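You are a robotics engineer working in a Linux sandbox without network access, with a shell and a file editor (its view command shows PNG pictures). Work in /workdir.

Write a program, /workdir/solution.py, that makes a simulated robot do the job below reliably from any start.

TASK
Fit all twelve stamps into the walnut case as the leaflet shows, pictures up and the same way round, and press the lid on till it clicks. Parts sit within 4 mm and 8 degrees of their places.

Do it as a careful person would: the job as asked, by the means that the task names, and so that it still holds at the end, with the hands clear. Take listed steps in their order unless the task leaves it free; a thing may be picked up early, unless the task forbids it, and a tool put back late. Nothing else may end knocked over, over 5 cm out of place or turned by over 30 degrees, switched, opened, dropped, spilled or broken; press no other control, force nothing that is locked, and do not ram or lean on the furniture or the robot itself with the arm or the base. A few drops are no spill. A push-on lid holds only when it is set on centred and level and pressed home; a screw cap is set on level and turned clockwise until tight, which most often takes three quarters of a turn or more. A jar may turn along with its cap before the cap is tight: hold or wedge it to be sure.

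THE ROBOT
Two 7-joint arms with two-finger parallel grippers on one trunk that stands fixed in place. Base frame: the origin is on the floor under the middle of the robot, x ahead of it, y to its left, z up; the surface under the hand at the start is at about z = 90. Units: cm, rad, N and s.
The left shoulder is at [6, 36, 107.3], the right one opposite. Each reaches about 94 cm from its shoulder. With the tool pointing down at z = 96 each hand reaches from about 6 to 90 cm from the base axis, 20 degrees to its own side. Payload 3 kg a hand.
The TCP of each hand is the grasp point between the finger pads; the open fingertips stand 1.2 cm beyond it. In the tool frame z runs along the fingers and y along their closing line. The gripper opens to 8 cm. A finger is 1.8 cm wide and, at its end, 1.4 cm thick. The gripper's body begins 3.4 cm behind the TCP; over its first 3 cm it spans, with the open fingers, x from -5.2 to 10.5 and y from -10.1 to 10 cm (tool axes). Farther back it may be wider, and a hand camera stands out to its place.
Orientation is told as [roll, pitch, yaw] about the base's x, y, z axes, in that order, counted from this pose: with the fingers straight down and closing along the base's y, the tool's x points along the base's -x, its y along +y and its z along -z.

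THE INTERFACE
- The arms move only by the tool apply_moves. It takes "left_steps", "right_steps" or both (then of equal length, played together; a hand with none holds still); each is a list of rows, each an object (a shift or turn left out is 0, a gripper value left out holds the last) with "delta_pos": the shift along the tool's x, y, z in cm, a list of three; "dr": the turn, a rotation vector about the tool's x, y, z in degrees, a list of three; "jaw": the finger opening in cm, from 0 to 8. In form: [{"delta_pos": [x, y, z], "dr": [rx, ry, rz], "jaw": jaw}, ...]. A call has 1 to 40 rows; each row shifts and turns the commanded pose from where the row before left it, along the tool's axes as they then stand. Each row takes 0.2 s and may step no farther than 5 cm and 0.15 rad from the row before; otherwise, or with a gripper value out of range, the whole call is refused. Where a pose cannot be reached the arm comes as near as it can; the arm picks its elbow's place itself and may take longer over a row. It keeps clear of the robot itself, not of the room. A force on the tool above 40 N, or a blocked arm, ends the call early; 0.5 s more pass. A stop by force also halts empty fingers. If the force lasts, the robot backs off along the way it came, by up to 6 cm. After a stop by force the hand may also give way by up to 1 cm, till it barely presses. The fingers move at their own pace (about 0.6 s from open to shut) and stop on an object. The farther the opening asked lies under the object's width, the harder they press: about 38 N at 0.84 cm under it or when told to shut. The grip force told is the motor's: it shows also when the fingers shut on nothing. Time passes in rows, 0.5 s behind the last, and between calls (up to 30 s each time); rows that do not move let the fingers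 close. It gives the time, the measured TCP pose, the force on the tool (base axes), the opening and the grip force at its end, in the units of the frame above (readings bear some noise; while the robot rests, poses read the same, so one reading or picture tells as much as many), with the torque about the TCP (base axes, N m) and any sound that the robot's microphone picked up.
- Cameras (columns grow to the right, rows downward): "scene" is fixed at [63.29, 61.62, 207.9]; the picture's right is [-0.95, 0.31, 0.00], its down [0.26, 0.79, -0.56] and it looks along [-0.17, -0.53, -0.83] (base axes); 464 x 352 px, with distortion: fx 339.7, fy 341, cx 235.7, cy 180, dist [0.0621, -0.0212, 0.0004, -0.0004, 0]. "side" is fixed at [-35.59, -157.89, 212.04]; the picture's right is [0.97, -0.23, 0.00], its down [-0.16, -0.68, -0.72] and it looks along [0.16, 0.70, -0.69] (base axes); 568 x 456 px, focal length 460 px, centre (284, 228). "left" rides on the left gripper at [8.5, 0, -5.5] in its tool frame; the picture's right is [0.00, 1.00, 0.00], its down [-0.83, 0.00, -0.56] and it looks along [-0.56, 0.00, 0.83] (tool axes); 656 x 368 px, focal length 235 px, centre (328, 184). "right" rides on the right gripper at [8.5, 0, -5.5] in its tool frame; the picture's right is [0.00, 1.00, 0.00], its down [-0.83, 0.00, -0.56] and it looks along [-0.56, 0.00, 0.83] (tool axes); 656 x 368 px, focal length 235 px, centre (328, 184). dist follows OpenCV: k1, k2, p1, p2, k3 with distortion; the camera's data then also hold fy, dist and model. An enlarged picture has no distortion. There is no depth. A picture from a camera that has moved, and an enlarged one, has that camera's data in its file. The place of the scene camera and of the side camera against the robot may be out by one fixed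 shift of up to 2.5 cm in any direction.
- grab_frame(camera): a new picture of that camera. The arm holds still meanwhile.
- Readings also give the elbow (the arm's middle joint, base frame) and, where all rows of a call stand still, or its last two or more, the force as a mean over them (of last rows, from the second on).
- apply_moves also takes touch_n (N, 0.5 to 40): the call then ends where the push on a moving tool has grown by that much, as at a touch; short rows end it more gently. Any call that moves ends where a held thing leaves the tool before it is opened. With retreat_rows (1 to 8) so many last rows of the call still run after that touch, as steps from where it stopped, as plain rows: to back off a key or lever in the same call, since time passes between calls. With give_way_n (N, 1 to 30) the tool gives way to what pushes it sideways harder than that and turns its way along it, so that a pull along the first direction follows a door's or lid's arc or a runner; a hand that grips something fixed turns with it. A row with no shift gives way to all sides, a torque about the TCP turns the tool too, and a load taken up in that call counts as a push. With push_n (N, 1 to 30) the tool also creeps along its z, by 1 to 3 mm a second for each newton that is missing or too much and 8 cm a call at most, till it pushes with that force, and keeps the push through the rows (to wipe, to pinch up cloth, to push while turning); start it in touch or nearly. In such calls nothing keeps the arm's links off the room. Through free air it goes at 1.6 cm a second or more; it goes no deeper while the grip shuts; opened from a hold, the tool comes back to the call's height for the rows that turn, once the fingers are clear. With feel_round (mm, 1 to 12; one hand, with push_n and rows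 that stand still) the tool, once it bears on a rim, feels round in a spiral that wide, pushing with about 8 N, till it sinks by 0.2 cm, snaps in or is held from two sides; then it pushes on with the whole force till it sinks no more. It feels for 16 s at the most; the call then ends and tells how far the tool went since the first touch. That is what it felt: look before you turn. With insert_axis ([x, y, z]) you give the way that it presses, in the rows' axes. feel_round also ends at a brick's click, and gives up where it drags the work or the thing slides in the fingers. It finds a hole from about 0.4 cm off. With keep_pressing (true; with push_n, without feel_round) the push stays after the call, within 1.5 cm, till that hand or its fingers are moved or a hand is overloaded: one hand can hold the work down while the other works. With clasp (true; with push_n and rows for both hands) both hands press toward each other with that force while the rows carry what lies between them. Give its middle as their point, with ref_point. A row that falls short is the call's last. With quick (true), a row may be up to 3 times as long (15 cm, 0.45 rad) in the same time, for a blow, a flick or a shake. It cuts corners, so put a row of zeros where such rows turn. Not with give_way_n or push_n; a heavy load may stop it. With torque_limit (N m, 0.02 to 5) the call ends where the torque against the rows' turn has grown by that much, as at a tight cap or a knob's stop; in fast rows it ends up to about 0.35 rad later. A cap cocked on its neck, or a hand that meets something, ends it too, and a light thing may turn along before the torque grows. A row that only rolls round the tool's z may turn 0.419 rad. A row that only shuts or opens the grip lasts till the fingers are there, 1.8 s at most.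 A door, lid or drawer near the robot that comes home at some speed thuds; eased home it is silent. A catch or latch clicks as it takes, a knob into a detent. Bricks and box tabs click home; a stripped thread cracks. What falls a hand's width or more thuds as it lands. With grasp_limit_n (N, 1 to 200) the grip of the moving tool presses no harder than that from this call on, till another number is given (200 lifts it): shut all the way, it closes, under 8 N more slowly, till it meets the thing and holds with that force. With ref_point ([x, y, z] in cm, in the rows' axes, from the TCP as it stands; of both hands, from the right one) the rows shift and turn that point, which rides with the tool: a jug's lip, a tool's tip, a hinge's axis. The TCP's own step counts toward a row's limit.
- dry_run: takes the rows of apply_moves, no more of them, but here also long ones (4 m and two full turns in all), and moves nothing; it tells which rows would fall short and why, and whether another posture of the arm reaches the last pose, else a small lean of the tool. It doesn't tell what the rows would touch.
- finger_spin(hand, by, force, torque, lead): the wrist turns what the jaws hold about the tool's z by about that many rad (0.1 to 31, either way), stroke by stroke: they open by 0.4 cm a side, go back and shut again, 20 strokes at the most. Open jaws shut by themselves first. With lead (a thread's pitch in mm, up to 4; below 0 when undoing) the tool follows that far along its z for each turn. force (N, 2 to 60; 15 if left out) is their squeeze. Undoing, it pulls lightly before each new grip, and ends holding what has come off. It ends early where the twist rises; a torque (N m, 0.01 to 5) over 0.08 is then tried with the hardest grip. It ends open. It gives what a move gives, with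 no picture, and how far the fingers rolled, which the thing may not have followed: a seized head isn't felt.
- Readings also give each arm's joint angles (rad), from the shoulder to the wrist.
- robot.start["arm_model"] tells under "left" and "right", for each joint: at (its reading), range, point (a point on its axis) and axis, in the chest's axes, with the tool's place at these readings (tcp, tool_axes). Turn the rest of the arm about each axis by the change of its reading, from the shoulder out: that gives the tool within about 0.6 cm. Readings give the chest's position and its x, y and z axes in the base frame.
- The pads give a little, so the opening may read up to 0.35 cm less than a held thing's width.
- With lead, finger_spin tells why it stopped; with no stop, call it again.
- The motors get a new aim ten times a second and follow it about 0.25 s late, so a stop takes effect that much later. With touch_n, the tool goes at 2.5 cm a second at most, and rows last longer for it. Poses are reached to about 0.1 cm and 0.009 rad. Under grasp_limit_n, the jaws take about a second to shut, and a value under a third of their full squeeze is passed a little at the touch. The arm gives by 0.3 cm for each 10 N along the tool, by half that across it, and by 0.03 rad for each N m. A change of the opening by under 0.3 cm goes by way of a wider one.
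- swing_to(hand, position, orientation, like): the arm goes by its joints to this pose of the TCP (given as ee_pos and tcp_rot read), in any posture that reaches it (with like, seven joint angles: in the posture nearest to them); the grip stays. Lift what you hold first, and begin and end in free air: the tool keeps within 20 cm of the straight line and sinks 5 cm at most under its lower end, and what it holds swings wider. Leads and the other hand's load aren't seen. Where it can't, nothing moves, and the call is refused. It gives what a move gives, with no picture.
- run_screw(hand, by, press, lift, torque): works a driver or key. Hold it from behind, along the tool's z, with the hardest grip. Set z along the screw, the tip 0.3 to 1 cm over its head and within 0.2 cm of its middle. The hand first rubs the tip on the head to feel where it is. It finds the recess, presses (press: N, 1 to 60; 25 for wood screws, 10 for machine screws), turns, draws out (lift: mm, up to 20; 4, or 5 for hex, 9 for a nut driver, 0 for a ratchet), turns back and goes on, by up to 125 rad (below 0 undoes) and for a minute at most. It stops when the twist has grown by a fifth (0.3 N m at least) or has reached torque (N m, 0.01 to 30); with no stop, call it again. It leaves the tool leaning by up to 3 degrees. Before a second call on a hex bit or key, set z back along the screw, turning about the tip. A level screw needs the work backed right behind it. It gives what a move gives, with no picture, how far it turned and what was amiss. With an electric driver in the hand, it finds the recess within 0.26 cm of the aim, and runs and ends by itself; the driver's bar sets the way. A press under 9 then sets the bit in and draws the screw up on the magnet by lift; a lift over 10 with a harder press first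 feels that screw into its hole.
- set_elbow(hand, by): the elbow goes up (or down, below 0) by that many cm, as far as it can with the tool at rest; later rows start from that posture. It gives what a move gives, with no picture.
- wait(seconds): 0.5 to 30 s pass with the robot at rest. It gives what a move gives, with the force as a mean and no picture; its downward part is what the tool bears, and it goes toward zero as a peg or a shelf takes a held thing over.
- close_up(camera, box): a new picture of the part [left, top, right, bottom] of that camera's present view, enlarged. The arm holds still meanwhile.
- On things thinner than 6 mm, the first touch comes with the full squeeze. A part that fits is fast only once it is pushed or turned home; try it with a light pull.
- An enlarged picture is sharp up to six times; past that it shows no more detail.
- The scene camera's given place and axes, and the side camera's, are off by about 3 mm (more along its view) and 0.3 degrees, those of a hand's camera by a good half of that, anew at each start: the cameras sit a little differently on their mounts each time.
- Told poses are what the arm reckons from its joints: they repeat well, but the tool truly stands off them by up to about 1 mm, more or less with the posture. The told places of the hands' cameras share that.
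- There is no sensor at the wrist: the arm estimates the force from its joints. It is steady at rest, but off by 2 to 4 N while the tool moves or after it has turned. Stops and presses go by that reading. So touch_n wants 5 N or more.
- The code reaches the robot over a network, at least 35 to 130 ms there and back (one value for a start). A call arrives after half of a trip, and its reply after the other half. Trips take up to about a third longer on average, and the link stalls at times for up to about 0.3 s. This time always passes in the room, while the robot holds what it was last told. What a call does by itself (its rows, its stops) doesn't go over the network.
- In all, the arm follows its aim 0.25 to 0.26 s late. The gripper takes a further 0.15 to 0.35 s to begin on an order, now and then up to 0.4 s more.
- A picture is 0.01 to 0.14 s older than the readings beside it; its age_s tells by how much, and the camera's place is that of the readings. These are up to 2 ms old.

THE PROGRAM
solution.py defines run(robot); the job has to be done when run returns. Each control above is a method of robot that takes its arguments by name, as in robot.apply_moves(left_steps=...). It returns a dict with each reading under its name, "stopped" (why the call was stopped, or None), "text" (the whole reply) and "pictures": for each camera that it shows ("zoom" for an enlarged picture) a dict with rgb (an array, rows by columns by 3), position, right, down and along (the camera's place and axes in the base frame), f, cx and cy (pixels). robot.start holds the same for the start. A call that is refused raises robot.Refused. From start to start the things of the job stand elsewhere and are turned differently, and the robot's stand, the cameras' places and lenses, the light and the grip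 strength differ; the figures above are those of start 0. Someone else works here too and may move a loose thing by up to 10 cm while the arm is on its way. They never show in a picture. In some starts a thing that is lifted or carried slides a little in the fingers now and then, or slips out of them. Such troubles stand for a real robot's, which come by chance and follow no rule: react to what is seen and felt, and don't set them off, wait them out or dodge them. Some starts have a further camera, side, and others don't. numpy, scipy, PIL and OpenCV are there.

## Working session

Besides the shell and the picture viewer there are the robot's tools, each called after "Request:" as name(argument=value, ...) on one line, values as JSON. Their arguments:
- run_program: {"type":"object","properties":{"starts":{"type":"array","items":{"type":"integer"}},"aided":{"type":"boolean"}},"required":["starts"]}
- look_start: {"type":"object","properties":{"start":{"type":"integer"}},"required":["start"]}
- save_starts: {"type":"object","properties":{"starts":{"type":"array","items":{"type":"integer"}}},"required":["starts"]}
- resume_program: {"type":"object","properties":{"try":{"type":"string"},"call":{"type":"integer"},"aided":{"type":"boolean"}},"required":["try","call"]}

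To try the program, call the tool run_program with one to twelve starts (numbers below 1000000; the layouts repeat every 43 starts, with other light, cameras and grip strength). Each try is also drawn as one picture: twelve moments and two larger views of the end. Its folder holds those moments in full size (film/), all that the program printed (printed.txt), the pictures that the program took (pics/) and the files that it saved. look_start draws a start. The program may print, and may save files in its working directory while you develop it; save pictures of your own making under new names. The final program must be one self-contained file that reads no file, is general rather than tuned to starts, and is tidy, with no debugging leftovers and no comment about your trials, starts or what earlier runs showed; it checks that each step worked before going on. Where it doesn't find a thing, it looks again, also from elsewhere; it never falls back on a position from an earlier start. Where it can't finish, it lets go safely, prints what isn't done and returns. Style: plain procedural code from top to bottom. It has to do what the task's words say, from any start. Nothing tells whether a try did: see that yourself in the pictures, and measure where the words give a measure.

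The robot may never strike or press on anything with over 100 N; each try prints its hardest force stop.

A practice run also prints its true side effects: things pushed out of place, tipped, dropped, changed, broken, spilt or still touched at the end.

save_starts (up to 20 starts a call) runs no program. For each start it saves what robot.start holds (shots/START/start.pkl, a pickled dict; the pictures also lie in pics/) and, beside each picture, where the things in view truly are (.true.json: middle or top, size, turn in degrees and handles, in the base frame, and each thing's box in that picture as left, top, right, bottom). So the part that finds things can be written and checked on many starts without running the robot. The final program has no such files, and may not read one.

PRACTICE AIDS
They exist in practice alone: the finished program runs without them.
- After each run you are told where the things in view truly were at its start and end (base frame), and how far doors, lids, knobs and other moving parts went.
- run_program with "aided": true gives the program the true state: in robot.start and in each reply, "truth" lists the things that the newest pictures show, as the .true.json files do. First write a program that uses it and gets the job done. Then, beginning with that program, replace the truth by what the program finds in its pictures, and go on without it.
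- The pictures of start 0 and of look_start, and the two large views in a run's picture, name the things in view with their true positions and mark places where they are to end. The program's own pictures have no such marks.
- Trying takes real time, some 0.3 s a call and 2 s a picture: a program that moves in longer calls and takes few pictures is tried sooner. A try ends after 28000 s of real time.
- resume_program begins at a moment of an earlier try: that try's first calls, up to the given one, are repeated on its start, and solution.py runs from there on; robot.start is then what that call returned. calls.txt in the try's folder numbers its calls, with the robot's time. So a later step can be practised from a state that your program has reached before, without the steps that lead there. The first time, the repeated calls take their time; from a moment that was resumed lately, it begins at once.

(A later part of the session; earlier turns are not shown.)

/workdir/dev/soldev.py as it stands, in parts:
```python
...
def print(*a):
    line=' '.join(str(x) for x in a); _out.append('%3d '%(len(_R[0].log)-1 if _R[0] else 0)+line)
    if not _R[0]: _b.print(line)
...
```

```bash
cd /workdir/dev; cat src/70_pack.py src/80_lid.py src/90_run.py
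```

```text
# ---------------------------------------------------------------- packing the stamps

def seat_of(name, offset=(0, 0)):
    return make_pose((*np.add(LEAFLET[name][0], offset), FLOOR_HEIGHT + STAMP_HEIGHT))


def way_in(job, name):
    """The offsets from its seat at which a stamp best passes its neighbours' tops, and then the case's rim."""
    middle, half, snug = np.array(LEAFLET[name][0]), stamp_half(name), np.array(SNUG[name])
    low, high = np.full(2, -9.0), np.full(2, 9.0)
    for other, pose in job.packed.items():
        apart = np.array(LEAFLET[other][0]) - middle
        gaps = abs(apart) - half - stamp_half(other)
        axis = gaps.argmax()
        if gaps.max() < 1 and gaps.min() < -1:
            outline = carry(pose, walk(rectangle(stamp_half(other)), 0, 0.1)[0])[:, :2] - middle
            beside = outline[abs(outline[:, 1 - axis]) < half[1 - axis], axis]
            if apart[axis] > 0:
                high[axis] = min(high[axis], beside.min() - half[axis])
            else:
                low[axis] = max(low[axis], beside.max() + half[axis])
    margin = np.minimum(0.3, (high - low) / 2)
    past_rim = np.clip(snug, -INSIDE_HALF + half - middle + 0.2, INSIDE_HALF - half - middle - 0.2)
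    past_tops = np.clip(past_rim, low + margin, high - margin)
    print("  way", low, high, past_tops, past_rim)  # DEV
    return past_tops, np.where(past_rim == snug, past_tops, past_rim)


def measure_case(job, view, blinds):
    """Measure the case with what is in it. Tells whether it is still where it was."""
    blinds = swollen(blinds + obstacles(job, ["case", job.held, *job.packed]), 0.12)
    found = best_fit(view, filled_case_model(job), job.poses["case"], LYING * (0.3, 0.3, 1, 1, 1, 0.1), 0.8, blinds)
    print("  case", round(found["match"], 2), round(found["seen"], 2), six(inverse(job.poses["case"]) @ found["pose"]))  # DEV
    if found["match"] > 0.5:
        job.poses["case"] = levelled(found["pose"])
    return found["match"] > 0.5


def line_up(job, hand, wanted, case_in_view):
    """Bring the held thing to a pose in the case's frame, by pictures.

    Gives the case's pose as the hand's aims have to take it, or None if something isn't where it should be.
    """
    for tolerance in (0, 0.06, 0.08, 0.1, 0.12, 0.16):
        view = take_view(job, hand)
        if not measure_held(job, view):
            return None
        held = view["hand"] @ job.in_hand
        if case_in_view and not measure_case(job, view, carry_boxes(held, shape_of(job.held))):
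            return None
        miss = inverse(job.poses["case"] @ wanted) @ held
        print("  miss", six(miss))  # DEV
        case = levelled(job.aim[hand] @ job.in_hand) @ inverse(levelled(held)) @ job.poses["case"]
        if abs(corners_of(job.held, miss, 0) - corners_of(job.held, np.eye(4), 0))[:, :2].max() < tolerance:
            return case
        if not move(job, hand, [case @ wanted @ inverse(job.in_hand)], step=0.6):
            return None
    return None


def insert(job, plan):
    """Lower the held stamp into its place and let go. Tells whether it went in."""
    hand, name = plan.hand, job.held
    past_tops, past_rim = way_in(job, name)
    entry, over_rim = raised(seat_of(name, past_tops), STAMP_HEIGHT + 0.3), RIM_HEIGHT - FLOOR_HEIGHT + 0.25
    for _ in range(3):
        if not travel(job, hand, job.poses["case"] @ raised(entry, 1.2) @ inverse(job.in_hand)):
            return False
        case = line_up(job, hand, entry, case_in_view=True)
        grip, seat = inverse(job.in_hand), job.poses["case"] @ seat_of(name, SNUG[name])
        height = release_height(job, name, grip, plan.width, seat)
        if case is None or height is None:
            return False
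        stations = [(past_tops, over_rim + 0.2), (past_rim, over_rim), (past_rim, height), (SNUG[name], height)]
        way_down = [case @ raised(seat_of(name, offset), z) @ grip for offset, z in stations]
        move(job, hand, way_down, step=0.35, touch_n=8)
        print("  in", height, job.reading[hand + "_contact_force"], job.reading["t"])  # DEV
        view = take_view(job, hand)
        if not measure_held(job, view):
            return False
        off = inverse(seat) @ view["hand"] @ job.in_hand
        print("  off", six(off), corners_of(name, off, 0)[:, 2].max())  # DEV
        if corners_of(name, off, 0)[:, 2].max() < RIM_HEIGHT - FLOOR_HEIGHT - 0.1:
            let_go(job, hand, plan.width + 0.6)
            job.poses[name] = seat
            return True
    return False


def is_seated(job, view, name):
    """Measure a stamp in the case. Tells whether it stands on the floor, in its place."""
    case, model = job.poses["case"], job.models[name]
    free = best_fit(view, model, case @ job.packed[name], ASKEW, 0.5)
    flat = best_fit(view, model, case @ job.packed[name], LYING * (1, 1, 0.01, 0.01, 0.01, 1), 0.5)
    off = inverse(case @ seat_of(name)) @ flat["pose"]
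    if name == list(job.packed)[-1] or flat["match"] < 0.8 or abs(six(inverse(case @ job.packed[name]) @ flat["pose"])[:2]).max() > 0.04: print("   ", name, round(flat["match"], 2), six(off)[[0, 1, 5]], SNUG[name], "free", round(free["match"], 2), six(inverse(case @ seat_of(name)) @ free["pose"])[2:5])  # DEV
    seated = (is_sure(flat, max(0.6, free["match"] - 0.15)) and flat["seen"] > 0.6
              and abs(off[:2, 3]).max() < 0.42 and abs(yaw_of(off)) < np.radians(7)
              and abs(free["pose"][2, 3] - flat["pose"][2, 3]) < 0.55)
    if seated:
        job.packed[name] = inverse(case) @ flat["pose"]
    return seated


def settle_case(job):
    """No stamp can stand in a wall: that tells where the case is, even when the stamps hide its rim."""
    lows, highs = zip(*[(pose[:2, 3] - stamp_half(name), pose[:2, 3] + stamp_half(name))
                        for name, pose in job.packed.items()], (-INSIDE_HALF, INSIDE_HALF))
    shift = np.max(highs, 0) + np.min(lows, 0)
    if shift.any(): print("  walls", shift)  # DEV
    job.poses["case"] = job.poses["case"] @ make_pose((*shift, 0))
    job.packed = {name: shifted(pose, (*-shift, 0)) for name, pose in job.packed.items()}


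def count_as_packed(job, name, tolerance):
    """Take a loose stamp as packed if it lies in its seat."""
    seat = seat_of(name, SNUG[name])
    if not job.tumbled[name] and is_near(job.poses[name], job.poses["case"] @ seat, tolerance):
        job.packed[name] = seat
        del job.poses[name]


def is_covered(job, name):
    """Whether a loose thing lies on a packed stamp."""
    over = carry_boxes(raised(job.poses["case"] @ job.packed[name], STAMP_HEIGHT), shape_of(name))
    return clearance(over, obstacles(job, ["case", *job.packed])) < -0.4


def check_case(job):
    """Measure the case and the stamps in it; those not in their places count as loose again.

    What glare hides from one place is looked at from another, or with the other hand's camera.
    Tells whether everything was found.
    """
    doubtful = [name for name in job.packed if not is_covered(job, name)]
    misses, other = 0, next(hand for hand in SIDE if hand != job.at_work)
    for x, y, preferred in ((4, -2.5, None), (-4, 2.5, None), (-2, -4, None), (2, 3, other), (-3, -1, other)):
        hand = look_at(job, carry(job.poses["case"], (x, y, 0)), 22, preferred)
        if not hand:
            continue
        view = take_view(job, hand, corners_of("case", raised(job.poses["case"], 3), 1))
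        if not measure_case(job, view, []):
            misses += 1
            if misses % 2 == 0 and not find_case(job):
                return False
            continue
        doubt, blinds = LYING * (0.04, 0.04, 0.2, 0.1, 0.1, 0.02), swollen(obstacles(job, ["case"]), 0.12)
        job.poses["case"] = fit([view], job.models["case"], job.poses["case"], doubt, 0.1, blinds)["pose"]
        doubtful = [name for name in doubtful if not is_seated(job, view, name)]
        if not doubtful:
            break
    for name in doubtful:
        print("  NOT SEATED", name)  # DEV
        job.poses[name] = job.poses["case"] @ job.packed.pop(name)
    settle_case(job)
    for name in doubtful:
        if not find_again(job, name):
            return False
        count_as_packed(job, name, 0.33)
    return True


def fill_case(job):
    """Pack the stamps in the leaflet's order. Tells whether all of them sit in their places."""
    attempts = dict.fromkeys(LEAFLET, 0)
    while len(job.packed) < len(LEAFLET):
        name = next(name for name in LEAFLET if name not in job.packed)
        attempts[name] += 1
        plan = attempts[name] <= 8 and fetch(job, name, [job.poses["case"] @ seat_of(name, SNUG[name])])
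        if not plan:
            return False
        if not insert(job, plan):
            set_down(job, plan, free_places(job, name, levelled(plan.target)))
            if not find_again(job, name):
                return False
        count_as_packed(job, name, 0.7)
        if not check_case(job):
            return False
    return True


# ---------------------------------------------------------------- the lid

def peeping_pose(job, hand, over_case):
    """Where to hold the lid, in the case's frame, so that the hand's camera sees the case beside it."""
    grip, options = inverse(job.in_hand), []
    camera_side = carry(over_case @ grip, CAMERA_MOUNT[:3, 3]) - over_case[:3, 3]
    for angle in np.arange(12) * np.pi / 6:
        by = 7 * np.array([np.cos(angle), np.sin(angle), 0])
        pose = job.poses["case"] @ shifted(over_case, by)
        room = clearance(carry_boxes(pose, shape_of("lid")) + hand_boxes(pose @ grip, 3), obstacles(job, ["lid"]))
        options.append((room > 0.4 and spare_reach(hand, pose @ grip) > 1, -by @ camera_side, by))
    return shifted(over_case, max(options, key=itemgetter(0, 1))[2])


def press_on(job, plan):
    """Set the held lid on the case, press it and let go. Tells whether it clicked."""
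    hand, seat = plan.hand, inverse(job.poses["case"]) @ plan.target
    over_case = raised(seat, FLOOR_HEIGHT + STAMP_HEIGHT - SHOULDER_HEIGHT + 0.8)
    for _ in range(3):
        beside = peeping_pose(job, hand, over_case)
        if not travel(job, hand, job.poses["case"] @ raised(beside, 1) @ inverse(job.in_hand)):
            return False
        case = line_up(job, hand, beside, case_in_view=True)
        if case is None or not move(job, hand, [case @ over_case @ inverse(job.in_hand)], step=1.5):
            return False
        case = line_up(job, hand, over_case, case_in_view=False)
        if case is None:
            return False
        move(job, hand, [case @ raised(seat, -0.5) @ inverse(job.in_hand)], step=0.25, touch_n=7)
        clicked, view = "snap" in job.reading["text"], take_view(job, hand)
        if not (measure_held(job, view) or clicked):
            return False
        off = inverse(job.poses["case"] @ seat) @ view["hand"] @ job.in_hand
        print("  lid on", six(off), clicked)  # DEV
        for depth in (1.5, 2.2):
            if not clicked and corners_of("lid", off, 0)[:, 2].max() < 0.65:
                move(job, hand, [raised(job.aim[hand], -depth), job.aim[hand]], step=0.15, touch_n=33)
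                clicked = "snap" in job.reading["text"]
        if clicked:
            let_go(job, hand, plan.width + 2)
            return True
    return False


def close_lid(job):
    """Fetch the lid and press it on, either way round. Tells whether it clicked."""
    for _ in range(4):
        seats = [level_pose((0, 0, SHOULDER_HEIGHT + LID_HEIGHT), turn) for turn in (0, np.pi)]
        plan = fetch(job, "lid", [job.poses["case"] @ seat for seat in seats])
        if not plan:
            return False
        if press_on(job, plan):
            return True
        set_down(job, plan, free_places(job, "lid", levelled(plan.target)))
        if not find_again(job, "lid"):
            return False
        uncovered = job.poses["lid"][2, 3] < COUNTER_Z + LID_HEIGHT + 0.3
        if uncovered and not (check_case(job) and fill_case(job)):
            return False
    return False


# ---------------------------------------------------------------- the job

def new_job(robot):
    """All that the program knows: at first only where the hands are and what the things look like."""
    job = SimpleNamespace(
        robot=robot, reading=robot.start,
        at_work="right",  # the hand that is over the counter
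        held=None, in_hand=None,  # what that hand holds, and its pose in the hand's frame
        poses={},  # of the case, the leaflet and the loose things
        packed={},  # the poses of the stamps that sit in their places, in the case's frame
        area=None,  # two corners of the part of the counter on which the things were found
        tumbled={}, tried_grips=[])
    job.aim = {hand: told_pose(job, hand) for hand in SIDE}
    job.mount = {hand: measure_mount(robot.start["pictures"][hand]) for hand in SIDE}
    job.blocks = {name: block_model(name) for name in LEAFLET}
    job.models = {name: stamp_model(name) for name in LEAFLET}
    job.models |= {"case": case_model(), "lid": lid_model(), "leaflet": leaflet_model()}
    return job


def do_job(job):
    """Find everything, pack the stamps and close the case. Gives what is not done, or None."""
    things = [*LEAFLET, "case", "lid"]
    survey(job, things)
    for name in ["leaflet", *things]:
        if name not in job.poses and (name == "leaflet" or not find_again(job, name)):
            return f"nothing is packed, as the {name} was not found"
    places = [job.poses[name][:2, 3] for name in things]
    job.area = np.min(places, 0), np.max(places, 0)
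    if not (check_case(job) and fill_case(job)):
        return "the lid is off; not packed: " + ", ".join(name for name in LEAFLET if name not in job.packed)
    if not close_lid(job):
        return "the lid has not clicked"
    return None


def run(robot):
    job = new_job(robot)
    robot.job = job  # DEV
    try:
        undone = do_job(job)
    except robot.Refused as refusal:
        undone = f"the case is open with {len(job.packed)} stamps in it, as a call was refused: {refusal}"
    if job.held:
        move(job, job.at_work, [raised(job.aim[job.at_work], -25)], step=0.5, touch_n=8)
        let_go(job, job.at_work, job.reading[job.at_work + "_grip_width"] + 1)
    park(job)
    print("Not done: " + undone if undone else "All twelve stamps are in their places and the lid has clicked.")
```

```bash
cd /workdir; python3 -c "
print([43*(100+7*i)+l for i,l in enumerate([0,1,2,7,13,18,20,22,24,26,29,17])])"; grep -n "print(" solution.py; grep -n "truth\|open(" solution.py; cd dev; python3 lint.py
```

```text
[4300, 4602, 4904, 5210, 5517, 5823, 6126, 6429, 6732, 7035, 7339, 7628]
1545:    print("Not done: " + undone if undone else "All twelve stamps are in their places and the lid has clicked.")
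unused run
run undefined {'refusal'}
blank runs [] lines 1545
```

Request:
run_program(starts=[4300,4602,4904,5210,5517,5823,6126,6429,6732,7035,7339,7628])

```text
start 4300: the program ran to its end; ended at 398 s after 245 calls; force stops 0; side effects: none; picture: runs/034_start4300/film.png
truly, at the start (base frame, cm): walnut stamp case middle [76.0, 2.2, 91.0], turned -91.0 degrees; house stamp middle [61.2, 1.8, 91.3], turned -136.0 degrees; bird stamp middle [64.4, -18.9, 91.3], turned -135.0 degrees; leaf stamp middle [78.4, 18.0, 91.3], turned 146.0 degrees; toadstool stamp middle [69.0, 23.5, 91.3], turned 155.0 degrees; cat stamp middle [62.4, 23.6, 91.3], turned 15.0 degrees; tree stamp middle [81.1, -22.3, 91.3], turned 168.0 degrees; heart stamp middle [84.8, -12.1, 91.3], turned -55.0 degrees; star stamp middle [70.2, -15.0, 91.3], turned -91.0 degrees; flower stamp middle [76.2, -14.3, 91.3], turned -170.0 degrees; cup stamp middle [68.8, 16.0, 91.3], turned -1.0 degrees; apple stamp middle [88.8, 22.9, 91.3], turned 148.0 degrees; cloud stamp middle [74.1, 31.7, 91.3], turned -5.0 degrees; stamp case lid middle [78.0, -45.2, 92.2], turned 176.0 degrees
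truly, at the end (base frame, cm): walnut stamp case middle [76.1, 2.2, 91.0], turned -90.0 degrees; house stamp middle [79.2, 7.2, 91.9], turned -90.0 degrees; bird stamp middle [79.2, 2.3, 91.9], turned -91.0 degrees; leaf stamp middle [80.2, -2.8, 91.9], turned -90.0 degrees; toadstool stamp middle [77.3, -0.9, 91.9], turned -90.0 degrees; cat stamp middle [77.3, -3.9, 91.9], turned -90.0 degrees; tree stamp middle [74.2, 9.3, 91.9], turned -90.0 degrees; heart stamp middle [76.3, 6.3, 91.9], turned -90.0 degrees; star stamp middle [76.3, 2.2, 91.9], turned -91.0 degrees; flower stamp middle [73.3, 6.4, 91.9], turned -90.0 degrees; cup stamp middle [73.2, 1.5, 91.9], turned -90.0 degrees; apple stamp middle [74.3, -3.9, 91.9], turned -90.0 degrees; cloud stamp middle [72.2, -3.6, 91.9], turned -90.0 degrees; stamp case lid middle [76.1, 2.2, 93.6], turned -90.0 degrees; ink refill middle [75.0, -74.0, 96.7], turned -90.0 degrees; trim ring middle [75.0, -68.0, 94.0], turned -90.0 degrees
All twelve stamps are in their places and the lid has clicked.

start 4602: the program ran to its end; ended at 476 s after 254 calls; force stops 0; side effects: none; picture: runs/034_start4602/film.png
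truly, at the start (base frame, cm): walnut stamp case middle [76.0, 8.7, 91.0], turned -77.0 degrees; house stamp middle [80.8, -8.7, 91.3], turned 71.0 degrees; bird stamp middle [64.4, 16.3, 91.3], turned 15.0 degrees; leaf stamp middle [72.2, 35.6, 91.3], turned 119.0 degrees; toadstool stamp middle [74.2, 42.5, 91.3], turned 125.0 degrees; cat stamp middle [70.0, 26.3, 91.3], turned 35.0 degrees; tree stamp middle [63.1, -29.0, 91.3], turned -164.0 degrees; heart stamp middle [73.6, -5.4, 91.3], turned -103.0 degrees; star stamp middle [95.7, -18.9, 91.3], turned -161.0 degrees; flower stamp middle [66.9, -15.2, 91.3], turned -17.0 degrees; cup stamp middle [84.0, 40.1, 91.3], turned 49.0 degrees; apple stamp middle [58.4, 15.5, 91.3], turned 119.0 degrees; cloud stamp middle [61.4, 22.5, 91.3], turned 37.0 degrees; stamp case lid middle [82.5, -36.6, 92.2], turned -63.0 degrees; pen barrel middle [75.0, -52.0, 95.5], turned -90.0 degrees
truly, at the end (base frame, cm): walnut stamp case middle [76.2, 8.9, 91.0], turned -77.0 degrees; house stamp middle [78.0, 14.5, 91.9], turned -77.0 degrees; bird stamp middle [79.1, 9.7, 91.9], turned -77.0 degrees; leaf stamp middle [81.3, 4.8, 91.9], turned -77.0 degrees; toadstool stamp middle [78.0, 6.1, 91.9], turned -77.0 degrees; cat stamp middle [78.6, 3.2, 91.9], turned -77.0 degrees; tree stamp middle [72.7, 15.3, 91.9], turned -77.0 degrees; heart stamp middle [75.4, 12.9, 91.9], turned -77.0 degrees; star stamp middle [76.3, 8.8, 91.9], turned -77.0 degrees; flower stamp middle [72.4, 12.3, 91.9], turned -77.0 degrees; cup stamp middle [73.5, 7.4, 91.9], turned -77.0 degrees; apple stamp middle [75.7, 2.6, 91.9], turned -77.0 degrees; cloud stamp middle [73.7, 2.2, 91.9], turned -77.0 degrees; stamp case lid middle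 [76.2, 8.9, 93.6], turned -77.0 degrees; ink refill middle [75.0, -64.0, 96.7], turned -90.0 degrees; trim ring middle [75.0, -58.0, 94.0], turned -90.0 degrees
All twelve stamps are in their places and the lid has clicked.

start 4904: the program ran to its end; ended at 478 s after 265 calls; force stops 0; side effects: none; picture: runs/034_start4904/film.png
truly, at the start (base frame, cm): walnut stamp case middle [74.1, -2.7, 91.0], turned -92.0 degrees; house stamp middle [59.6, -12.1, 91.3], turned 91.0 degrees; bird stamp middle [63.8, 7.9, 91.3], turned 175.0 degrees; leaf stamp middle [83.5, 23.3, 91.3], turned 67.0 degrees; toadstool stamp middle [64.1, -3.9, 91.3], turned -31.0 degrees; cat stamp middle [63.1, 19.8, 91.3], turned -124.0 degrees; tree stamp middle [60.1, -20.5, 91.3], turned -2.0 degrees; heart stamp middle [69.7, -15.4, 91.3], turned -136.0 degrees; star stamp middle [69.6, -23.9, 91.3], turned 129.0 degrees; flower stamp middle [76.1, -24.3, 91.3], turned 21.0 degrees; cup stamp middle [71.1, 13.9, 91.3], turned 32.0 degrees; apple stamp middle [76.7, 20.7, 91.3], turned 149.0 degrees; cloud stamp middle [70.1, 24.1, 91.3], turned 157.0 degrees; stamp case lid middle [68.2, -42.0, 92.2], turned -58.0 degrees; leaflet middle [93.3, -3.5, 103.3], turned -90.0 degrees
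truly, at the end (base frame, cm): walnut stamp case middle [74.3, -2.7, 91.0], turned -93.0 degrees; house stamp middle [77.6, 2.2, 91.9], turned -93.0 degrees; bird stamp middle [77.3, -2.7, 91.9], turned -93.0 degrees; leaf stamp middle [77.9, -7.9, 91.9], turned -96.0 degrees; toadstool stamp middle [75.1, -5.9, 91.9], turned -94.0 degrees; cat stamp middle [74.8, -8.8, 91.9], turned -95.0 degrees; tree stamp middle [72.8, 4.4, 91.9], turned -93.0 degrees; heart stamp middle [74.6, 1.4, 91.9], turned -93.0 degrees; star stamp middle [74.4, -2.7, 91.9], turned -93.0 degrees; flower stamp middle [71.6, 1.6, 91.9], turned -93.0 degrees; cup stamp middle [71.3, -3.4, 91.9], turned -92.0 degrees; apple stamp middle [71.9, -8.5, 91.9], turned -95.0 degrees; cloud stamp middle [70.0, -8.4, 91.9], turned -94.0 degrees; stamp case lid middle [74.3, -2.7, 93.6], turned -93.0 degrees; pen barrel middle [75.0, -67.0, 95.5], turned -90.0 degrees; pen parts block middle [75.0, -73.0, 92.2], turned -90.0 degrees
truly, parts that move: top drawer slides from 0 (shut) to 475 (open) mm: 0 at the start, 0 to 0 on the way, 0 at the end; left stock cupboard door turns from 0 (shut) to 108 (open) degrees: 0 at the start, 0 to 0 on the way, 0 at the end; right stock cupboard door turns from 0 (shut) to 108 (open) degrees: 0 at the start, 0 to 0 on the way, 0 at the end
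All twelve stamps are in their places and the lid has clicked.

start 5210: the program ran to its end; ended at 463 s after 281 calls; force stops 0; side effects: none; picture: runs/034_start5210/film.png
truly, at the start (base frame, cm): walnut stamp case middle [79.9, 11.4, 91.0], turned -91.0 degrees; house stamp middle [64.3, -18.8, 91.3], turned 127.0 degrees; bird stamp middle [60.4, -1.6, 91.3], turned -13.0 degrees; leaf stamp middle [60.4, 36.7, 91.3], turned -103.0 degrees; toadstool stamp middle [80.4, 27.1, 91.3], turned -143.0 degrees; cat stamp middle [68.1, 30.5, 91.3], turned 178.0 degrees; tree stamp middle [69.5, -9.0, 91.3], turned 33.0 degrees; heart stamp middle [62.2, 4.7, 91.3], turned -73.0 degrees; star stamp middle [74.7, -19.3, 91.3], turned -109.0 degrees; flower stamp middle [74.1, 24.0, 91.3], turned -88.0 degrees; cup stamp middle [79.2, -7.1, 91.3], turned 83.0 degrees; apple stamp middle [67.6, 11.8, 91.3], turned -141.0 degrees; cloud stamp middle [89.4, 41.6, 91.3], turned 174.0 degrees; stamp case lid middle [94.3, -28.0, 92.2], turned -172.0 degrees
truly, at the end (base frame, cm): walnut stamp case middle [80.0, 11.2, 91.0], turned -91.0 degrees; house stamp middle [83.2, 16.2, 91.9], turned -91.0 degrees; bird stamp middle [83.1, 11.2, 91.9], turned -91.0 degrees; leaf stamp middle [84.0, 6.1, 91.9], turned -91.0 degrees; toadstool stamp middle [81.0, 8.1, 91.9], turned -92.0 degrees; cat stamp middle [81.0, 5.1, 91.9], turned -91.0 degrees; tree stamp middle [78.3, 18.4, 91.9], turned -91.0 degrees; heart stamp middle [80.3, 15.4, 91.9], turned -92.0 degrees; star stamp middle [80.1, 11.3, 91.9], turned -91.0 degrees; flower stamp middle [77.2, 15.4, 91.9], turned -92.0 degrees; cup stamp middle [77.1, 10.5, 91.9], turned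 -91.0 degrees; apple stamp middle [78.1, 5.2, 91.9], turned -92.0 degrees; cloud stamp middle [75.9, 5.3, 91.9], turned -92.0 degrees; stamp case lid middle [80.0, 11.2, 93.6], turned -92.0 degrees; ink refill middle [75.0, -64.0, 96.7], turned -90.0 degrees; trim ring middle [75.0, -58.0, 94.0], turned -90.0 degrees
All twelve stamps are in their places and the lid has clicked.

start 5517: the program ran to its end; ended at 450 s after 244 calls; force stops 0; side effects: none; picture: runs/034_start5517/film.png
truly, at the start (base frame, cm): walnut stamp case middle [66.5, 1.1, 91.0], turned -9.0 degrees; house stamp middle [60.9, -13.3, 91.3], turned 84.0 degrees; bird stamp middle [68.3, -44.2, 91.3], turned 94.0 degrees; leaf stamp middle [59.5, 19.2, 91.3], turned -59.0 degrees; toadstool stamp middle [67.8, 29.3, 91.3], turned 130.0 degrees; cat stamp middle [81.9, 17.6, 91.3], turned 148.0 degrees; tree stamp middle [69.2, -12.6, 91.3], turned 66.0 degrees; heart stamp middle [68.7, -20.9, 91.3], turned 125.0 degrees; star stamp middle [81.8, 6.8, 91.3], turned 83.0 degrees; flower stamp middle [62.8, -20.6, 91.3], turned -99.0 degrees; cup stamp middle [67.1, 21.5, 91.3], turned 48.0 degrees; apple stamp middle [60.1, 28.4, 91.3], turned -117.0 degrees; cloud stamp middle [74.7, 29.3, 91.3], turned 72.0 degrees; stamp case lid middle [87.8, -36.4, 92.2], turned -144.0 degrees
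truly, at the end (base frame, cm): walnut stamp case middle [66.3, 1.2, 91.0], turned -9.0 degrees; house stamp middle [61.7, 5.0, 91.9], turned -9.0 degrees; bird stamp middle [66.6, 4.3, 91.9], turned -8.0 degrees; leaf stamp middle [71.9, 4.5, 91.9], turned -9.0 degrees; toadstool stamp middle [69.5, 1.9, 91.9], turned -8.0 degrees; cat stamp middle [72.4, 1.4, 91.9], turned -8.0 degrees; tree stamp middle [59.0, 0.4, 91.9], turned -9.0 degrees; heart stamp middle [62.2, 2.0, 91.9], turned -9.0 degrees; star stamp middle [66.2, 1.4, 91.9], turned -9.0 degrees; flower stamp middle [61.7, -1.0, 91.9], turned -9.0 degrees; cup stamp middle [66.6, -1.7, 91.9], turned -8.0 degrees; apple stamp middle [71.9, -1.4, 91.9], turned -9.0 degrees; cloud stamp middle [71.5, -3.5, 91.9], turned -9.0 degrees; stamp case lid middle [66.3, 1.2, 93.6], turned 171.0 degrees; ink refill middle [75.0, -74.0, 96.7], turned -90.0 degrees; trim ring middle [75.0, -68.0, 94.0], turned -90.0 degrees
truly, parts that move: left stock cupboard door turns from 0 (shut) to 108 (open) degrees: 0 at the start, 0 to 0 on the way, 0 at the end; right stock cupboard door turns from 0 (shut) to 108 (open) degrees: 0 at the start, 0 to 0 on the way, 0 at the end
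All twelve stamps are in their places and the lid has clicked.

start 5823: the program ran to its end; ended at 431 s after 265 calls; force stops 0; side effects: none; picture: runs/034_start5823/film.png
truly, at the start (base frame, cm): walnut stamp case middle [76.1, 11.0, 91.0], turned 95.0 degrees; house stamp middle [65.0, -14.6, 91.3], turned -169.0 degrees; bird stamp middle [71.2, -6.0, 91.3], turned 85.0 degrees; leaf stamp middle [73.0, 28.2, 91.3], turned -72.0 degrees; toadstool stamp middle [60.3, 38.6, 91.3], turned 89.0 degrees; cat stamp middle [88.8, 38.6, 91.3], turned 5.0 degrees; tree stamp middle [65.7, 21.0, 91.3], turned 12.0 degrees; heart stamp middle [61.5, 1.3, 91.3], turned -3.0 degrees; star stamp middle [80.1, -3.0, 91.3], turned 116.0 degrees; flower stamp middle [82.3, -10.1, 91.3], turned -89.0 degrees; cup stamp middle [59.3, 11.4, 91.3], turned -26.0 degrees; apple stamp middle [66.8, 4.1, 91.3], turned 84.0 degrees; cloud stamp middle [60.2, 33.9, 91.3], turned 176.0 degrees; stamp case lid middle [74.8, -37.1, 92.2], turned 137.0 degrees
truly, at the end (base frame, cm): walnut stamp case middle [76.1, 11.1, 91.0], turned 95.0 degrees; house stamp middle [78.8, 16.4, 91.9], turned -86.0 degrees; bird stamp middle [79.1, 11.5, 91.9], turned -86.0 degrees; leaf stamp middle [80.6, 6.4, 91.9], turned -85.0 degrees; toadstool stamp middle [77.5, 8.1, 91.9], turned -86.0 degrees; cat stamp middle [77.8, 5.1, 91.9], turned -85.0 degrees; tree stamp middle [73.6, 18.0, 91.9], turned -85.0 degrees; heart stamp middle [75.9, 15.2, 91.9], turned -86.0 degrees; star stamp middle [76.2, 11.2, 91.9], turned -86.0 degrees; flower stamp middle [73.0, 15.0, 91.9], turned -85.0 degrees; cup stamp middle [73.3, 10.1, 91.9], turned -85.0 degrees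; apple stamp middle [74.9, 5.0, 91.9], turned -85.0 degrees; cloud stamp middle [72.8, 4.8, 91.9], turned -85.0 degrees; stamp case lid middle [76.1, 11.1, 93.6], turned -85.0 degrees; ink refill middle [75.0, -64.0, 96.7], turned -90.0 degrees; trim ring middle [75.0, -58.0, 94.0], turned -90.0 degrees
All twelve stamps are in their places and the lid has clicked.

start 6126: the program ran to its end; ended at 429 s after 233 calls; force stops 0; side effects: none; picture: runs/034_start6126/film.png
truly, at the start (base frame, cm): walnut stamp case middle [75.4, -3.0, 91.0], turned -90.0 degrees; house stamp middle [86.6, -35.9, 91.3], turned 11.0 degrees; bird stamp middle [64.8, -7.5, 91.3], turned 57.0 degrees; leaf stamp middle [64.0, 14.1, 91.3], turned 120.0 degrees; toadstool stamp middle [61.3, 5.0, 91.3], turned -177.0 degrees; cat stamp middle [63.2, 24.3, 91.3], turned 129.0 degrees; tree stamp middle [78.0, -16.2, 91.3], turned -128.0 degrees; heart stamp middle [70.3, -20.1, 91.3], turned 150.0 degrees; star stamp middle [65.2, -27.4, 91.3], turned 154.0 degrees; flower stamp middle [60.5, -21.6, 91.3], turned 90.0 degrees; cup stamp middle [72.1, 15.9, 91.3], turned 19.0 degrees; apple stamp middle [88.3, 16.6, 91.3], turned 12.0 degrees; cloud stamp middle [74.4, 10.5, 91.3], turned 178.0 degrees; stamp case lid middle [69.5, -42.1, 92.2], turned 90.0 degrees; pen barrel middle [75.0, -67.0, 95.5], turned -90.0 degrees
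truly, at the end (base frame, cm): walnut stamp case middle [75.5, -2.8, 91.0], turned -90.0 degrees; house stamp middle [78.6, 2.3, 91.9], turned -90.0 degrees; bird stamp middle [78.5, -2.7, 91.9], turned -90.0 degrees; leaf stamp middle [79.5, -7.9, 91.9], turned -90.0 degrees; toadstool stamp middle [76.6, -5.8, 91.9], turned -91.0 degrees; cat stamp middle [76.6, -8.9, 91.9], turned -90.0 degrees; tree stamp middle [73.6, 4.3, 91.9], turned -90.0 degrees; heart stamp middle [75.6, 1.4, 91.9], turned -90.0 degrees; star stamp middle [75.6, -2.6, 91.9], turned -91.0 degrees; flower stamp middle [72.6, 1.4, 91.9], turned -90.0 degrees; cup stamp middle [72.6, -3.5, 91.9], turned -90.0 degrees; apple stamp middle [73.6, -8.8, 91.9], turned -90.0 degrees; cloud stamp middle [71.5, -8.7, 91.9], turned -90.0 degrees; stamp case lid middle [75.5, -2.8, 93.6], turned 90.0 degrees; pen barrel middle [75.0, -67.0, 95.5], turned -90.0 degrees; pen parts block middle [75.0, -73.0, 92.2], turned -90.0 degrees
truly, parts that move: left stock cupboard door turns from 0 (shut) to 108 (open) degrees: 0 at the start, 0 to 0 on the way, 0 at the end
All twelve stamps are in their places and the lid has clicked.

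start 6429: the program ran to its end; ended at 494 s after 290 calls; force stops 0; side effects: none; picture: runs/034_start6429/film.png
truly, at the start (base frame, cm): walnut stamp case middle [78.6, -16.3, 91.0], turned 97.0 degrees; house stamp middle [63.2, -26.7, 91.3], turned 2.0 degrees; bird stamp middle [65.6, -8.3, 91.3], turned -179.0 degrees; leaf stamp middle [70.2, 25.9, 91.3], turned -63.0 degrees; toadstool stamp middle [85.1, 19.9, 91.3], turned -166.0 degrees; cat stamp middle [70.2, 10.2, 91.3], turned 24.0 degrees; tree stamp middle [58.9, -35.2, 91.3], turned -21.0 degrees; heart stamp middle [84.5, -35.9, 91.3], turned 68.0 degrees; star stamp middle [59.6, -20.1, 91.3], turned -89.0 degrees; flower stamp middle [59.4, 12.3, 91.3], turned 26.0 degrees; cup stamp middle [79.2, 6.8, 91.3], turned -163.0 degrees; apple stamp middle [92.2, 17.3, 91.3], turned -48.0 degrees; cloud stamp middle [75.9, -0.4, 91.3], turned 26.0 degrees; stamp case lid middle [71.3, -38.5, 92.2], turned 180.0 degrees
truly, at the end (base frame, cm): walnut stamp case middle [78.8, -16.1, 91.0], turned 97.0 degrees; house stamp middle [81.3, -10.7, 91.9], turned -83.0 degrees; bird stamp middle [81.9, -15.7, 91.9], turned -83.0 degrees; leaf stamp middle [83.5, -20.7, 91.9], turned -83.0 degrees; toadstool stamp middle [80.4, -19.1, 91.9], turned -83.0 degrees; cat stamp middle [80.7, -22.0, 91.9], turned -83.0 degrees; tree stamp middle [76.1, -9.3, 91.9], turned -83.0 degrees; heart stamp middle [78.4, -12.0, 91.9], turned -83.0 degrees; star stamp middle [79.0, -16.1, 91.9], turned -83.0 degrees; flower stamp middle [75.5, -12.3, 91.9], turned -83.0 degrees; cup stamp middle [76.1, -17.2, 91.9], turned -84.0 degrees; apple stamp middle [77.8, -22.4, 91.9],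 turned -84.0 degrees; cloud stamp middle [75.6, -22.5, 91.9], turned -83.0 degrees; stamp case lid middle [78.8, -16.1, 93.6], turned -83.0 degrees; pen barrel middle [75.0, -67.0, 95.5], turned -90.0 degrees; ink refill middle [75.0, -79.0, 96.7], turned -90.0 degrees
truly, parts that move: left stock cupboard door turns from 0 (shut) to 108 (open) degrees: 0 at the start, 0 to 0 on the way, 0 at the end
All twelve stamps are in their places and the lid has clicked.

start 6732: the program ran to its end; ended at 430 s after 253 calls; force stops 0; side effects: none; picture: runs/034_start6732/film.png
truly, at the start (base frame, cm): walnut stamp case middle [79.0, -4.0, 91.0], turned -88.0 degrees; house stamp middle [61.5, -26.7, 91.3], turned 173.0 degrees; bird stamp middle [68.7, -1.1, 91.3], turned 65.0 degrees; leaf stamp middle [74.5, 16.6, 91.3], turned 153.0 degrees; toadstool stamp middle [58.9, -2.6, 91.3], turned 73.0 degrees; cat stamp middle [74.7, 9.3, 91.3], turned -177.0 degrees; tree stamp middle [75.9, -28.3, 91.3], turned -121.0 degrees; heart stamp middle [75.7, -18.1, 91.3], turned 91.0 degrees; star stamp middle [82.9, -26.0, 91.3], turned 41.0 degrees; flower stamp middle [80.9, -17.7, 91.3], turned -164.0 degrees; cup stamp middle [66.0, 6.5, 91.3], turned -102.0 degrees; apple stamp middle [66.8, 19.9, 91.3], turned 62.0 degrees; cloud stamp middle [60.9, -8.2, 91.3], turned -27.0 degrees; stamp case lid middle [86.5, -44.0, 92.2], turned 126.0 degrees; leaflet middle [97.9, -0.5, 103.3], turned -87.0 degrees
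truly, at the end (base frame, cm): walnut stamp case middle [79.2, -4.0, 91.0], turned -88.0 degrees; house stamp middle [82.1, 1.2, 91.9], turned -88.0 degrees; bird stamp middle [82.2, -3.8, 91.9], turned -88.0 degrees; leaf stamp middle [83.4, -8.9, 91.9], turned -88.0 degrees; toadstool stamp middle [80.4, -7.0, 91.9], turned -88.0 degrees; cat stamp middle [80.5, -10.0, 91.9], turned -88.0 degrees; tree stamp middle [77.0, 3.0, 91.9], turned -88.0 degrees; heart stamp middle [79.2, 0.1, 91.9], turned -89.0 degrees; star stamp middle [79.3, -4.1, 91.9], turned -88.0 degrees; flower stamp middle [76.2, 0.1, 91.9], turned -88.0 degrees; cup stamp middle [76.3, -4.9, 91.9], turned -89.0 degrees; apple stamp middle [77.5, -10.0, 91.9], turned -88.0 degrees; cloud stamp middle [75.4, -10.0, 91.9], turned -87.0 degrees; stamp case lid middle [79.2, -4.0, 93.6], turned 92.0 degrees; pen barrel middle [75.0, -67.0, 95.5], turned -90.0 degrees; pen parts block middle [75.0, -73.0, 92.2], turned -90.0 degrees
truly, parts that move: right stock cupboard door turns from 0 (shut) to 108 (open) degrees: 0 at the start, 0 to 0 on the way, 0 at the end; left stock cupboard door turns from 0 (shut) to 108 (open) degrees: 0 at the start, 0 to 0 on the way, 0 at the end
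All twelve stamps are in their places and the lid has clicked.

start 7035: the program ran to its end; ended at 393 s after 243 calls; force stops 0; side effects: none; picture: runs/034_start7035/film.png
truly, at the start (base frame, cm): walnut stamp case middle [75.0, -20.1, 91.0], turned -72.0 degrees; house stamp middle [92.7, -44.8, 91.3], turned 124.0 degrees; bird stamp middle [84.8, -39.0, 91.3], turned -81.0 degrees; leaf stamp middle [75.0, -2.9, 91.3], turned 112.0 degrees; toadstool stamp middle [84.0, -5.9, 91.3], turned 78.0 degrees; cat stamp middle [78.7, 8.1, 91.3], turned 24.0 degrees; tree stamp middle [77.5, -40.2, 91.3], turned 154.0 degrees; heart stamp middle [70.1, -42.1, 91.3], turned 30.0 degrees; star stamp middle [62.3, -31.3, 91.3], turned -126.0 degrees; flower stamp middle [68.1, -2.2, 91.3], turned 42.0 degrees; cup stamp middle [62.0, -16.4, 91.3], turned 66.0 degrees; apple stamp middle [62.3, -4.1, 91.3], turned 97.0 degrees; cloud stamp middle [83.1, 0.3, 91.3], turned -45.0 degrees; stamp case lid middle [70.2, -56.6, 92.2], turned -174.0 degrees
truly, at the end (base frame, cm): walnut stamp case middle [75.0, -20.0, 91.0], turned -72.0 degrees; house stamp middle [76.3, -14.3, 91.9], turned -72.0 degrees; bird stamp middle [77.9, -19.0, 91.9], turned -72.0 degrees; leaf stamp middle [80.4, -23.6, 91.9], turned -72.0 degrees; toadstool stamp middle [77.0, -22.6, 91.9], turned -72.0 degrees; cat stamp middle [78.0, -25.4, 91.9], turned -72.0 degrees; tree stamp middle [70.9, -13.9, 91.9], turned -72.0 degrees; heart stamp middle [73.8, -16.1, 91.9], turned -71.0 degrees; star stamp middle [75.1, -20.0, 91.9], turned -72.0 degrees; flower stamp middle [70.9, -17.0, 91.9], turned -72.0 degrees; cup stamp middle [72.5, -21.7, 91.9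], turned -72.0 degrees; apple stamp middle [75.2, -26.3, 91.9], turned -72.0 degrees; cloud stamp middle [73.1, -26.9, 91.9], turned -72.0 degrees; stamp case lid middle [75.0, -20.0, 93.6], turned -72.0 degrees; pen barrel middle [75.0, -77.0, 95.5], turned -90.0 degrees; pen parts block middle [75.0, -83.0, 92.2], turned -90.0 degrees
truly, parts that move: left stock cupboard door turns from 0 (shut) to 108 (open) degrees: 0 at the start, 0 to 0 on the way, 0 at the end
All twelve stamps are in their places and the lid has clicked.

start 7339: the program ran to its end; ended at 445 s after 253 calls; force stops 0; side effects: none; picture: runs/034_start7339/film.png
truly, at the start (base frame, cm): walnut stamp case middle [75.5, 3.5, 91.0], turned -90.0 degrees; house stamp middle [70.5, -14.8, 91.3], turned 104.0 degrees; bird stamp middle [64.0, 1.6, 91.3], turned 150.0 degrees; leaf stamp middle [83.1, 27.3, 91.3], turned 54.0 degrees; toadstool stamp middle [63.7, 22.8, 91.3], turned 144.0 degrees; cat stamp middle [70.3, 26.4, 91.3], turned -162.0 degrees; tree stamp middle [79.7, -19.1, 91.3], turned -38.0 degrees; heart stamp middle [62.1, -6.4, 91.3], turned 77.0 degrees; star stamp middle [68.8, -8.1, 91.3], turned 4.0 degrees; flower stamp middle [59.9, -16.0, 91.3], turned -179.0 degrees; cup stamp middle [95.7, 34.2, 91.3], turned 155.0 degrees; apple stamp middle [71.7, 18.1, 91.3], turned 153.0 degrees; cloud stamp middle [59.8, 16.1, 91.3], turned 115.0 degrees; stamp case lid middle [69.4, -40.2, 92.2], turned -94.0 degrees
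truly, at the end (base frame, cm): walnut stamp case middle [75.6, 3.5, 91.0], turned -89.0 degrees; house stamp middle [78.7, 8.6, 91.9], turned -89.0 degrees; bird stamp middle [78.7, 3.7, 91.9], turned -89.0 degrees; leaf stamp middle [79.8, -1.5, 91.9], turned -89.0 degrees; toadstool stamp middle [76.8, 0.4, 91.9], turned -89.0 degrees; cat stamp middle [76.9, -2.6, 91.9], turned -89.0 degrees; tree stamp middle [73.6, 10.6, 91.9], turned -89.0 degrees; heart stamp middle [75.7, 7.6, 91.9], turned -90.0 degrees; star stamp middle [75.7, 3.5, 91.9], turned -90.0 degrees; flower stamp middle [72.8, 7.6, 91.9], turned -89.0 degrees; cup stamp middle [72.7, 2.5, 91.9], turned -89.0 degrees; apple stamp middle [73.9, -2.6, 91.9], turned -89.0 degrees; cloud stamp middle [71.8, -2.6, 91.9], turned -89.0 degrees; stamp case lid middle [75.6, 3.5, 93.6], turned -89.0 degrees; ink refill middle [75.0, -69.0, 96.7], turned -90.0 degrees; trim ring middle [75.0, -63.0, 94.0], turned -90.0 degrees
truly, parts that move: right stock cupboard door turns from 0 (shut) to 108 (open) degrees: 0 at the start, 0 to 0 on the way, 0 at the end
All twelve stamps are in their places and the lid has clicked.

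start 7628: the program ran to its end; ended at 394 s after 224 calls; force stops 0; side effects: none; picture: runs/034_start7628/film.png
truly, at the start (base frame, cm): walnut stamp case middle [76.8, -5.0, 91.0], turned -85.0 degrees; house stamp middle [60.2, -18.9, 91.3], turned -67.0 degrees; bird stamp middle [68.4, -18.7, 91.3], turned -16.0 degrees; leaf stamp middle [77.6, 24.6, 91.3], turned -121.0 degrees; toadstool stamp middle [60.3, 21.4, 91.3], turned 75.0 degrees; cat stamp middle [75.5, 16.8, 91.3], turned 132.0 degrees; tree stamp middle [75.4, -26.9, 91.3], turned 32.0 degrees; heart stamp middle [75.7, -19.5, 91.3], turned 83.0 degrees; star stamp middle [86.3, -29.2, 91.3], turned -89.0 degrees; flower stamp middle [64.1, 4.0, 91.3], turned 145.0 degrees; cup stamp middle [71.6, 9.0, 91.3], turned 13.0 degrees; apple stamp middle [71.7, 27.0, 91.3], turned 102.0 degrees; cloud stamp middle [61.0, -4.2, 91.3], turned -179.0 degrees; stamp case lid middle [86.7, -41.6, 92.2], turned -162.0 degrees
truly, at the end (base frame, cm): walnut stamp case middle [77.0, -5.0, 91.0], turned -85.0 degrees; house stamp middle [79.7, 0.3, 91.9], turned -85.0 degrees; bird stamp middle [80.1, -4.6, 91.9], turned -85.0 degrees; leaf stamp middle [81.5, -9.7, 91.9], turned -85.0 degrees; toadstool stamp middle [78.4, -8.0, 91.9], turned -86.0 degrees; cat stamp middle [78.7, -10.9, 91.9], turned -85.0 degrees; tree stamp middle [74.6, 1.9, 91.9], turned -85.0 degrees; heart stamp middle [76.8, -0.9, 91.9], turned -85.0 degrees; star stamp middle [77.2, -5.0, 91.9], turned -85.0 degrees; flower stamp middle [73.8, -1.1, 91.9], turned -85.0 degrees; cup stamp middle [74.2, -6.1, 91.9], turned -85.0 degrees; apple stamp middle [75.8, -11.2, 91.9], turned -86.0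 degrees; cloud stamp middle [73.6, -11.2, 91.9], turned -86.0 degrees; stamp case lid middle [77.0, -5.0, 93.6], turned -85.0 degrees; pen barrel middle [75.0, -67.0, 95.5], turned -90.0 degrees; ink refill middle [75.0, -79.0, 96.7], turned -90.0 degrees
truly, parts that move: left stock cupboard door turns from 0 (shut) to 108 (open) degrees: 0 at the start, 0 to 0 on the way, 0 at the end
All twelve stamps are in their places and the lid has clicked.
```

```bash
cd /workdir; ls runs/034_start4300 | head; ls runs | tail -30 | tr '\n' ' '; ls; head -5 runs/034_start4300/calls.txt; cat runs/034_start4300/printed.txt; ls shots | tr '\n' ' '
```

```text
calls.txt
film
film.png
pics
printed.txt
solution.py
032_start2860 032_start3163 032_start3466 032_start3770 032_start430 032_start732 033_start1081 033_start1385 033_start1643 033_start1680 033_start1989 033_start2298 033_start2603 033_start2906 033_start3209 033_start3513 033_start479 033_start780 034_start4300 034_start4602 034_start4904 034_start5210 034_start5517 034_start5823 034_start6126 034_start6429 034_start6732 034_start7035 034_start7339 034_start7628 NOTES.md
dev
pics
runs
shots
solution.py
start0
summ.py
1 4.7 s apply_moves
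2 10.4 s apply_moves
3 10.5 s grab_frame
4 15.4 s close_up
5 15.6 s close_up
All twelve stamps are in their places and the lid has clicked.
0 1 10 100 101 102 103 104 105 106 107 108 109 11 110 111 112 113 114 12 13 14 15 16 17 18 19 2 20 21 22 23 24 25 26 27 28 29 3 30 4 43 44 45 46 47 48 49 5 50 51 52 53 54 55 56 57 58 59 6 60 61 62 63 64 65 66 67 68 69 7 70 71 72 73 8 86 87 88 89 9 90 91 92 93 94 95 96 97 98 99 
```

View /workdir/runs/034_start5823/film.png

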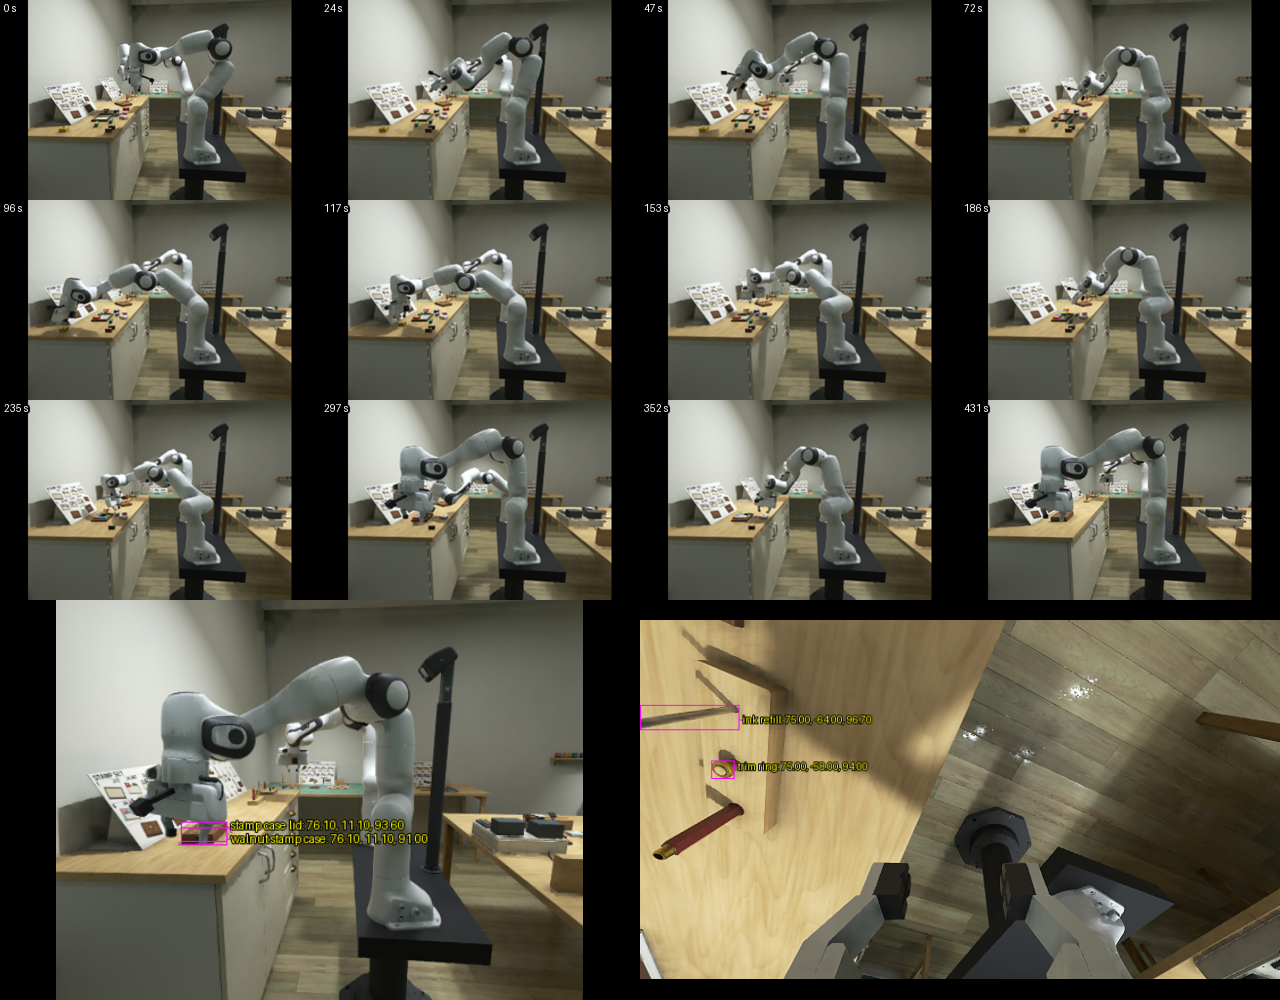

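Request:
look_start(start=18)

```text
t: 0.0
left_ee_pos: [56.37, 36.4, 117.19]
left_tcp_rot: [0.0, 0.0, 0.0]
left_contact_force: [0.0, 0.0, 0.0]
left_moment: [0.0, 0.0, 0.0]
left_grip_width: 8.0
left_grip_force: 0.1
left_joint angles: [-0.073, -0.185, 0.059, 2.018, 0.01, 1.309, -0.017]
left_elbow: [8.29, 35.7, 139.91]
right_ee_pos: [65.05, -7.86, 115.15]
right_tcp_rot: [0.002, -0.002, 0.002]
right_contact_force: [0.0, 0.0, 0.0]
right_moment: [0.0, 0.0, 0.0]
right_grip_width: 8.0
right_grip_force: 0.0
right_joint angles: [0.365, 0.305, 0.094, 1.457, -0.028, 1.381, 0.461]
right_elbow: [21.89, -29.12, 134.99]
chest position: [-0.01, 0.01, 107.28]
chest axes: [[1.0, 0.0, 0.0], [0.0, 1.0, 0.0], [0.0, 0.0, 1.0]]
pictures: runs/035_start18/pics/000_scene.png, runs/035_start18/pics/000_right.png, runs/035_start18/pics/000_left.png, runs/035_start18/pics/000_side.png
```

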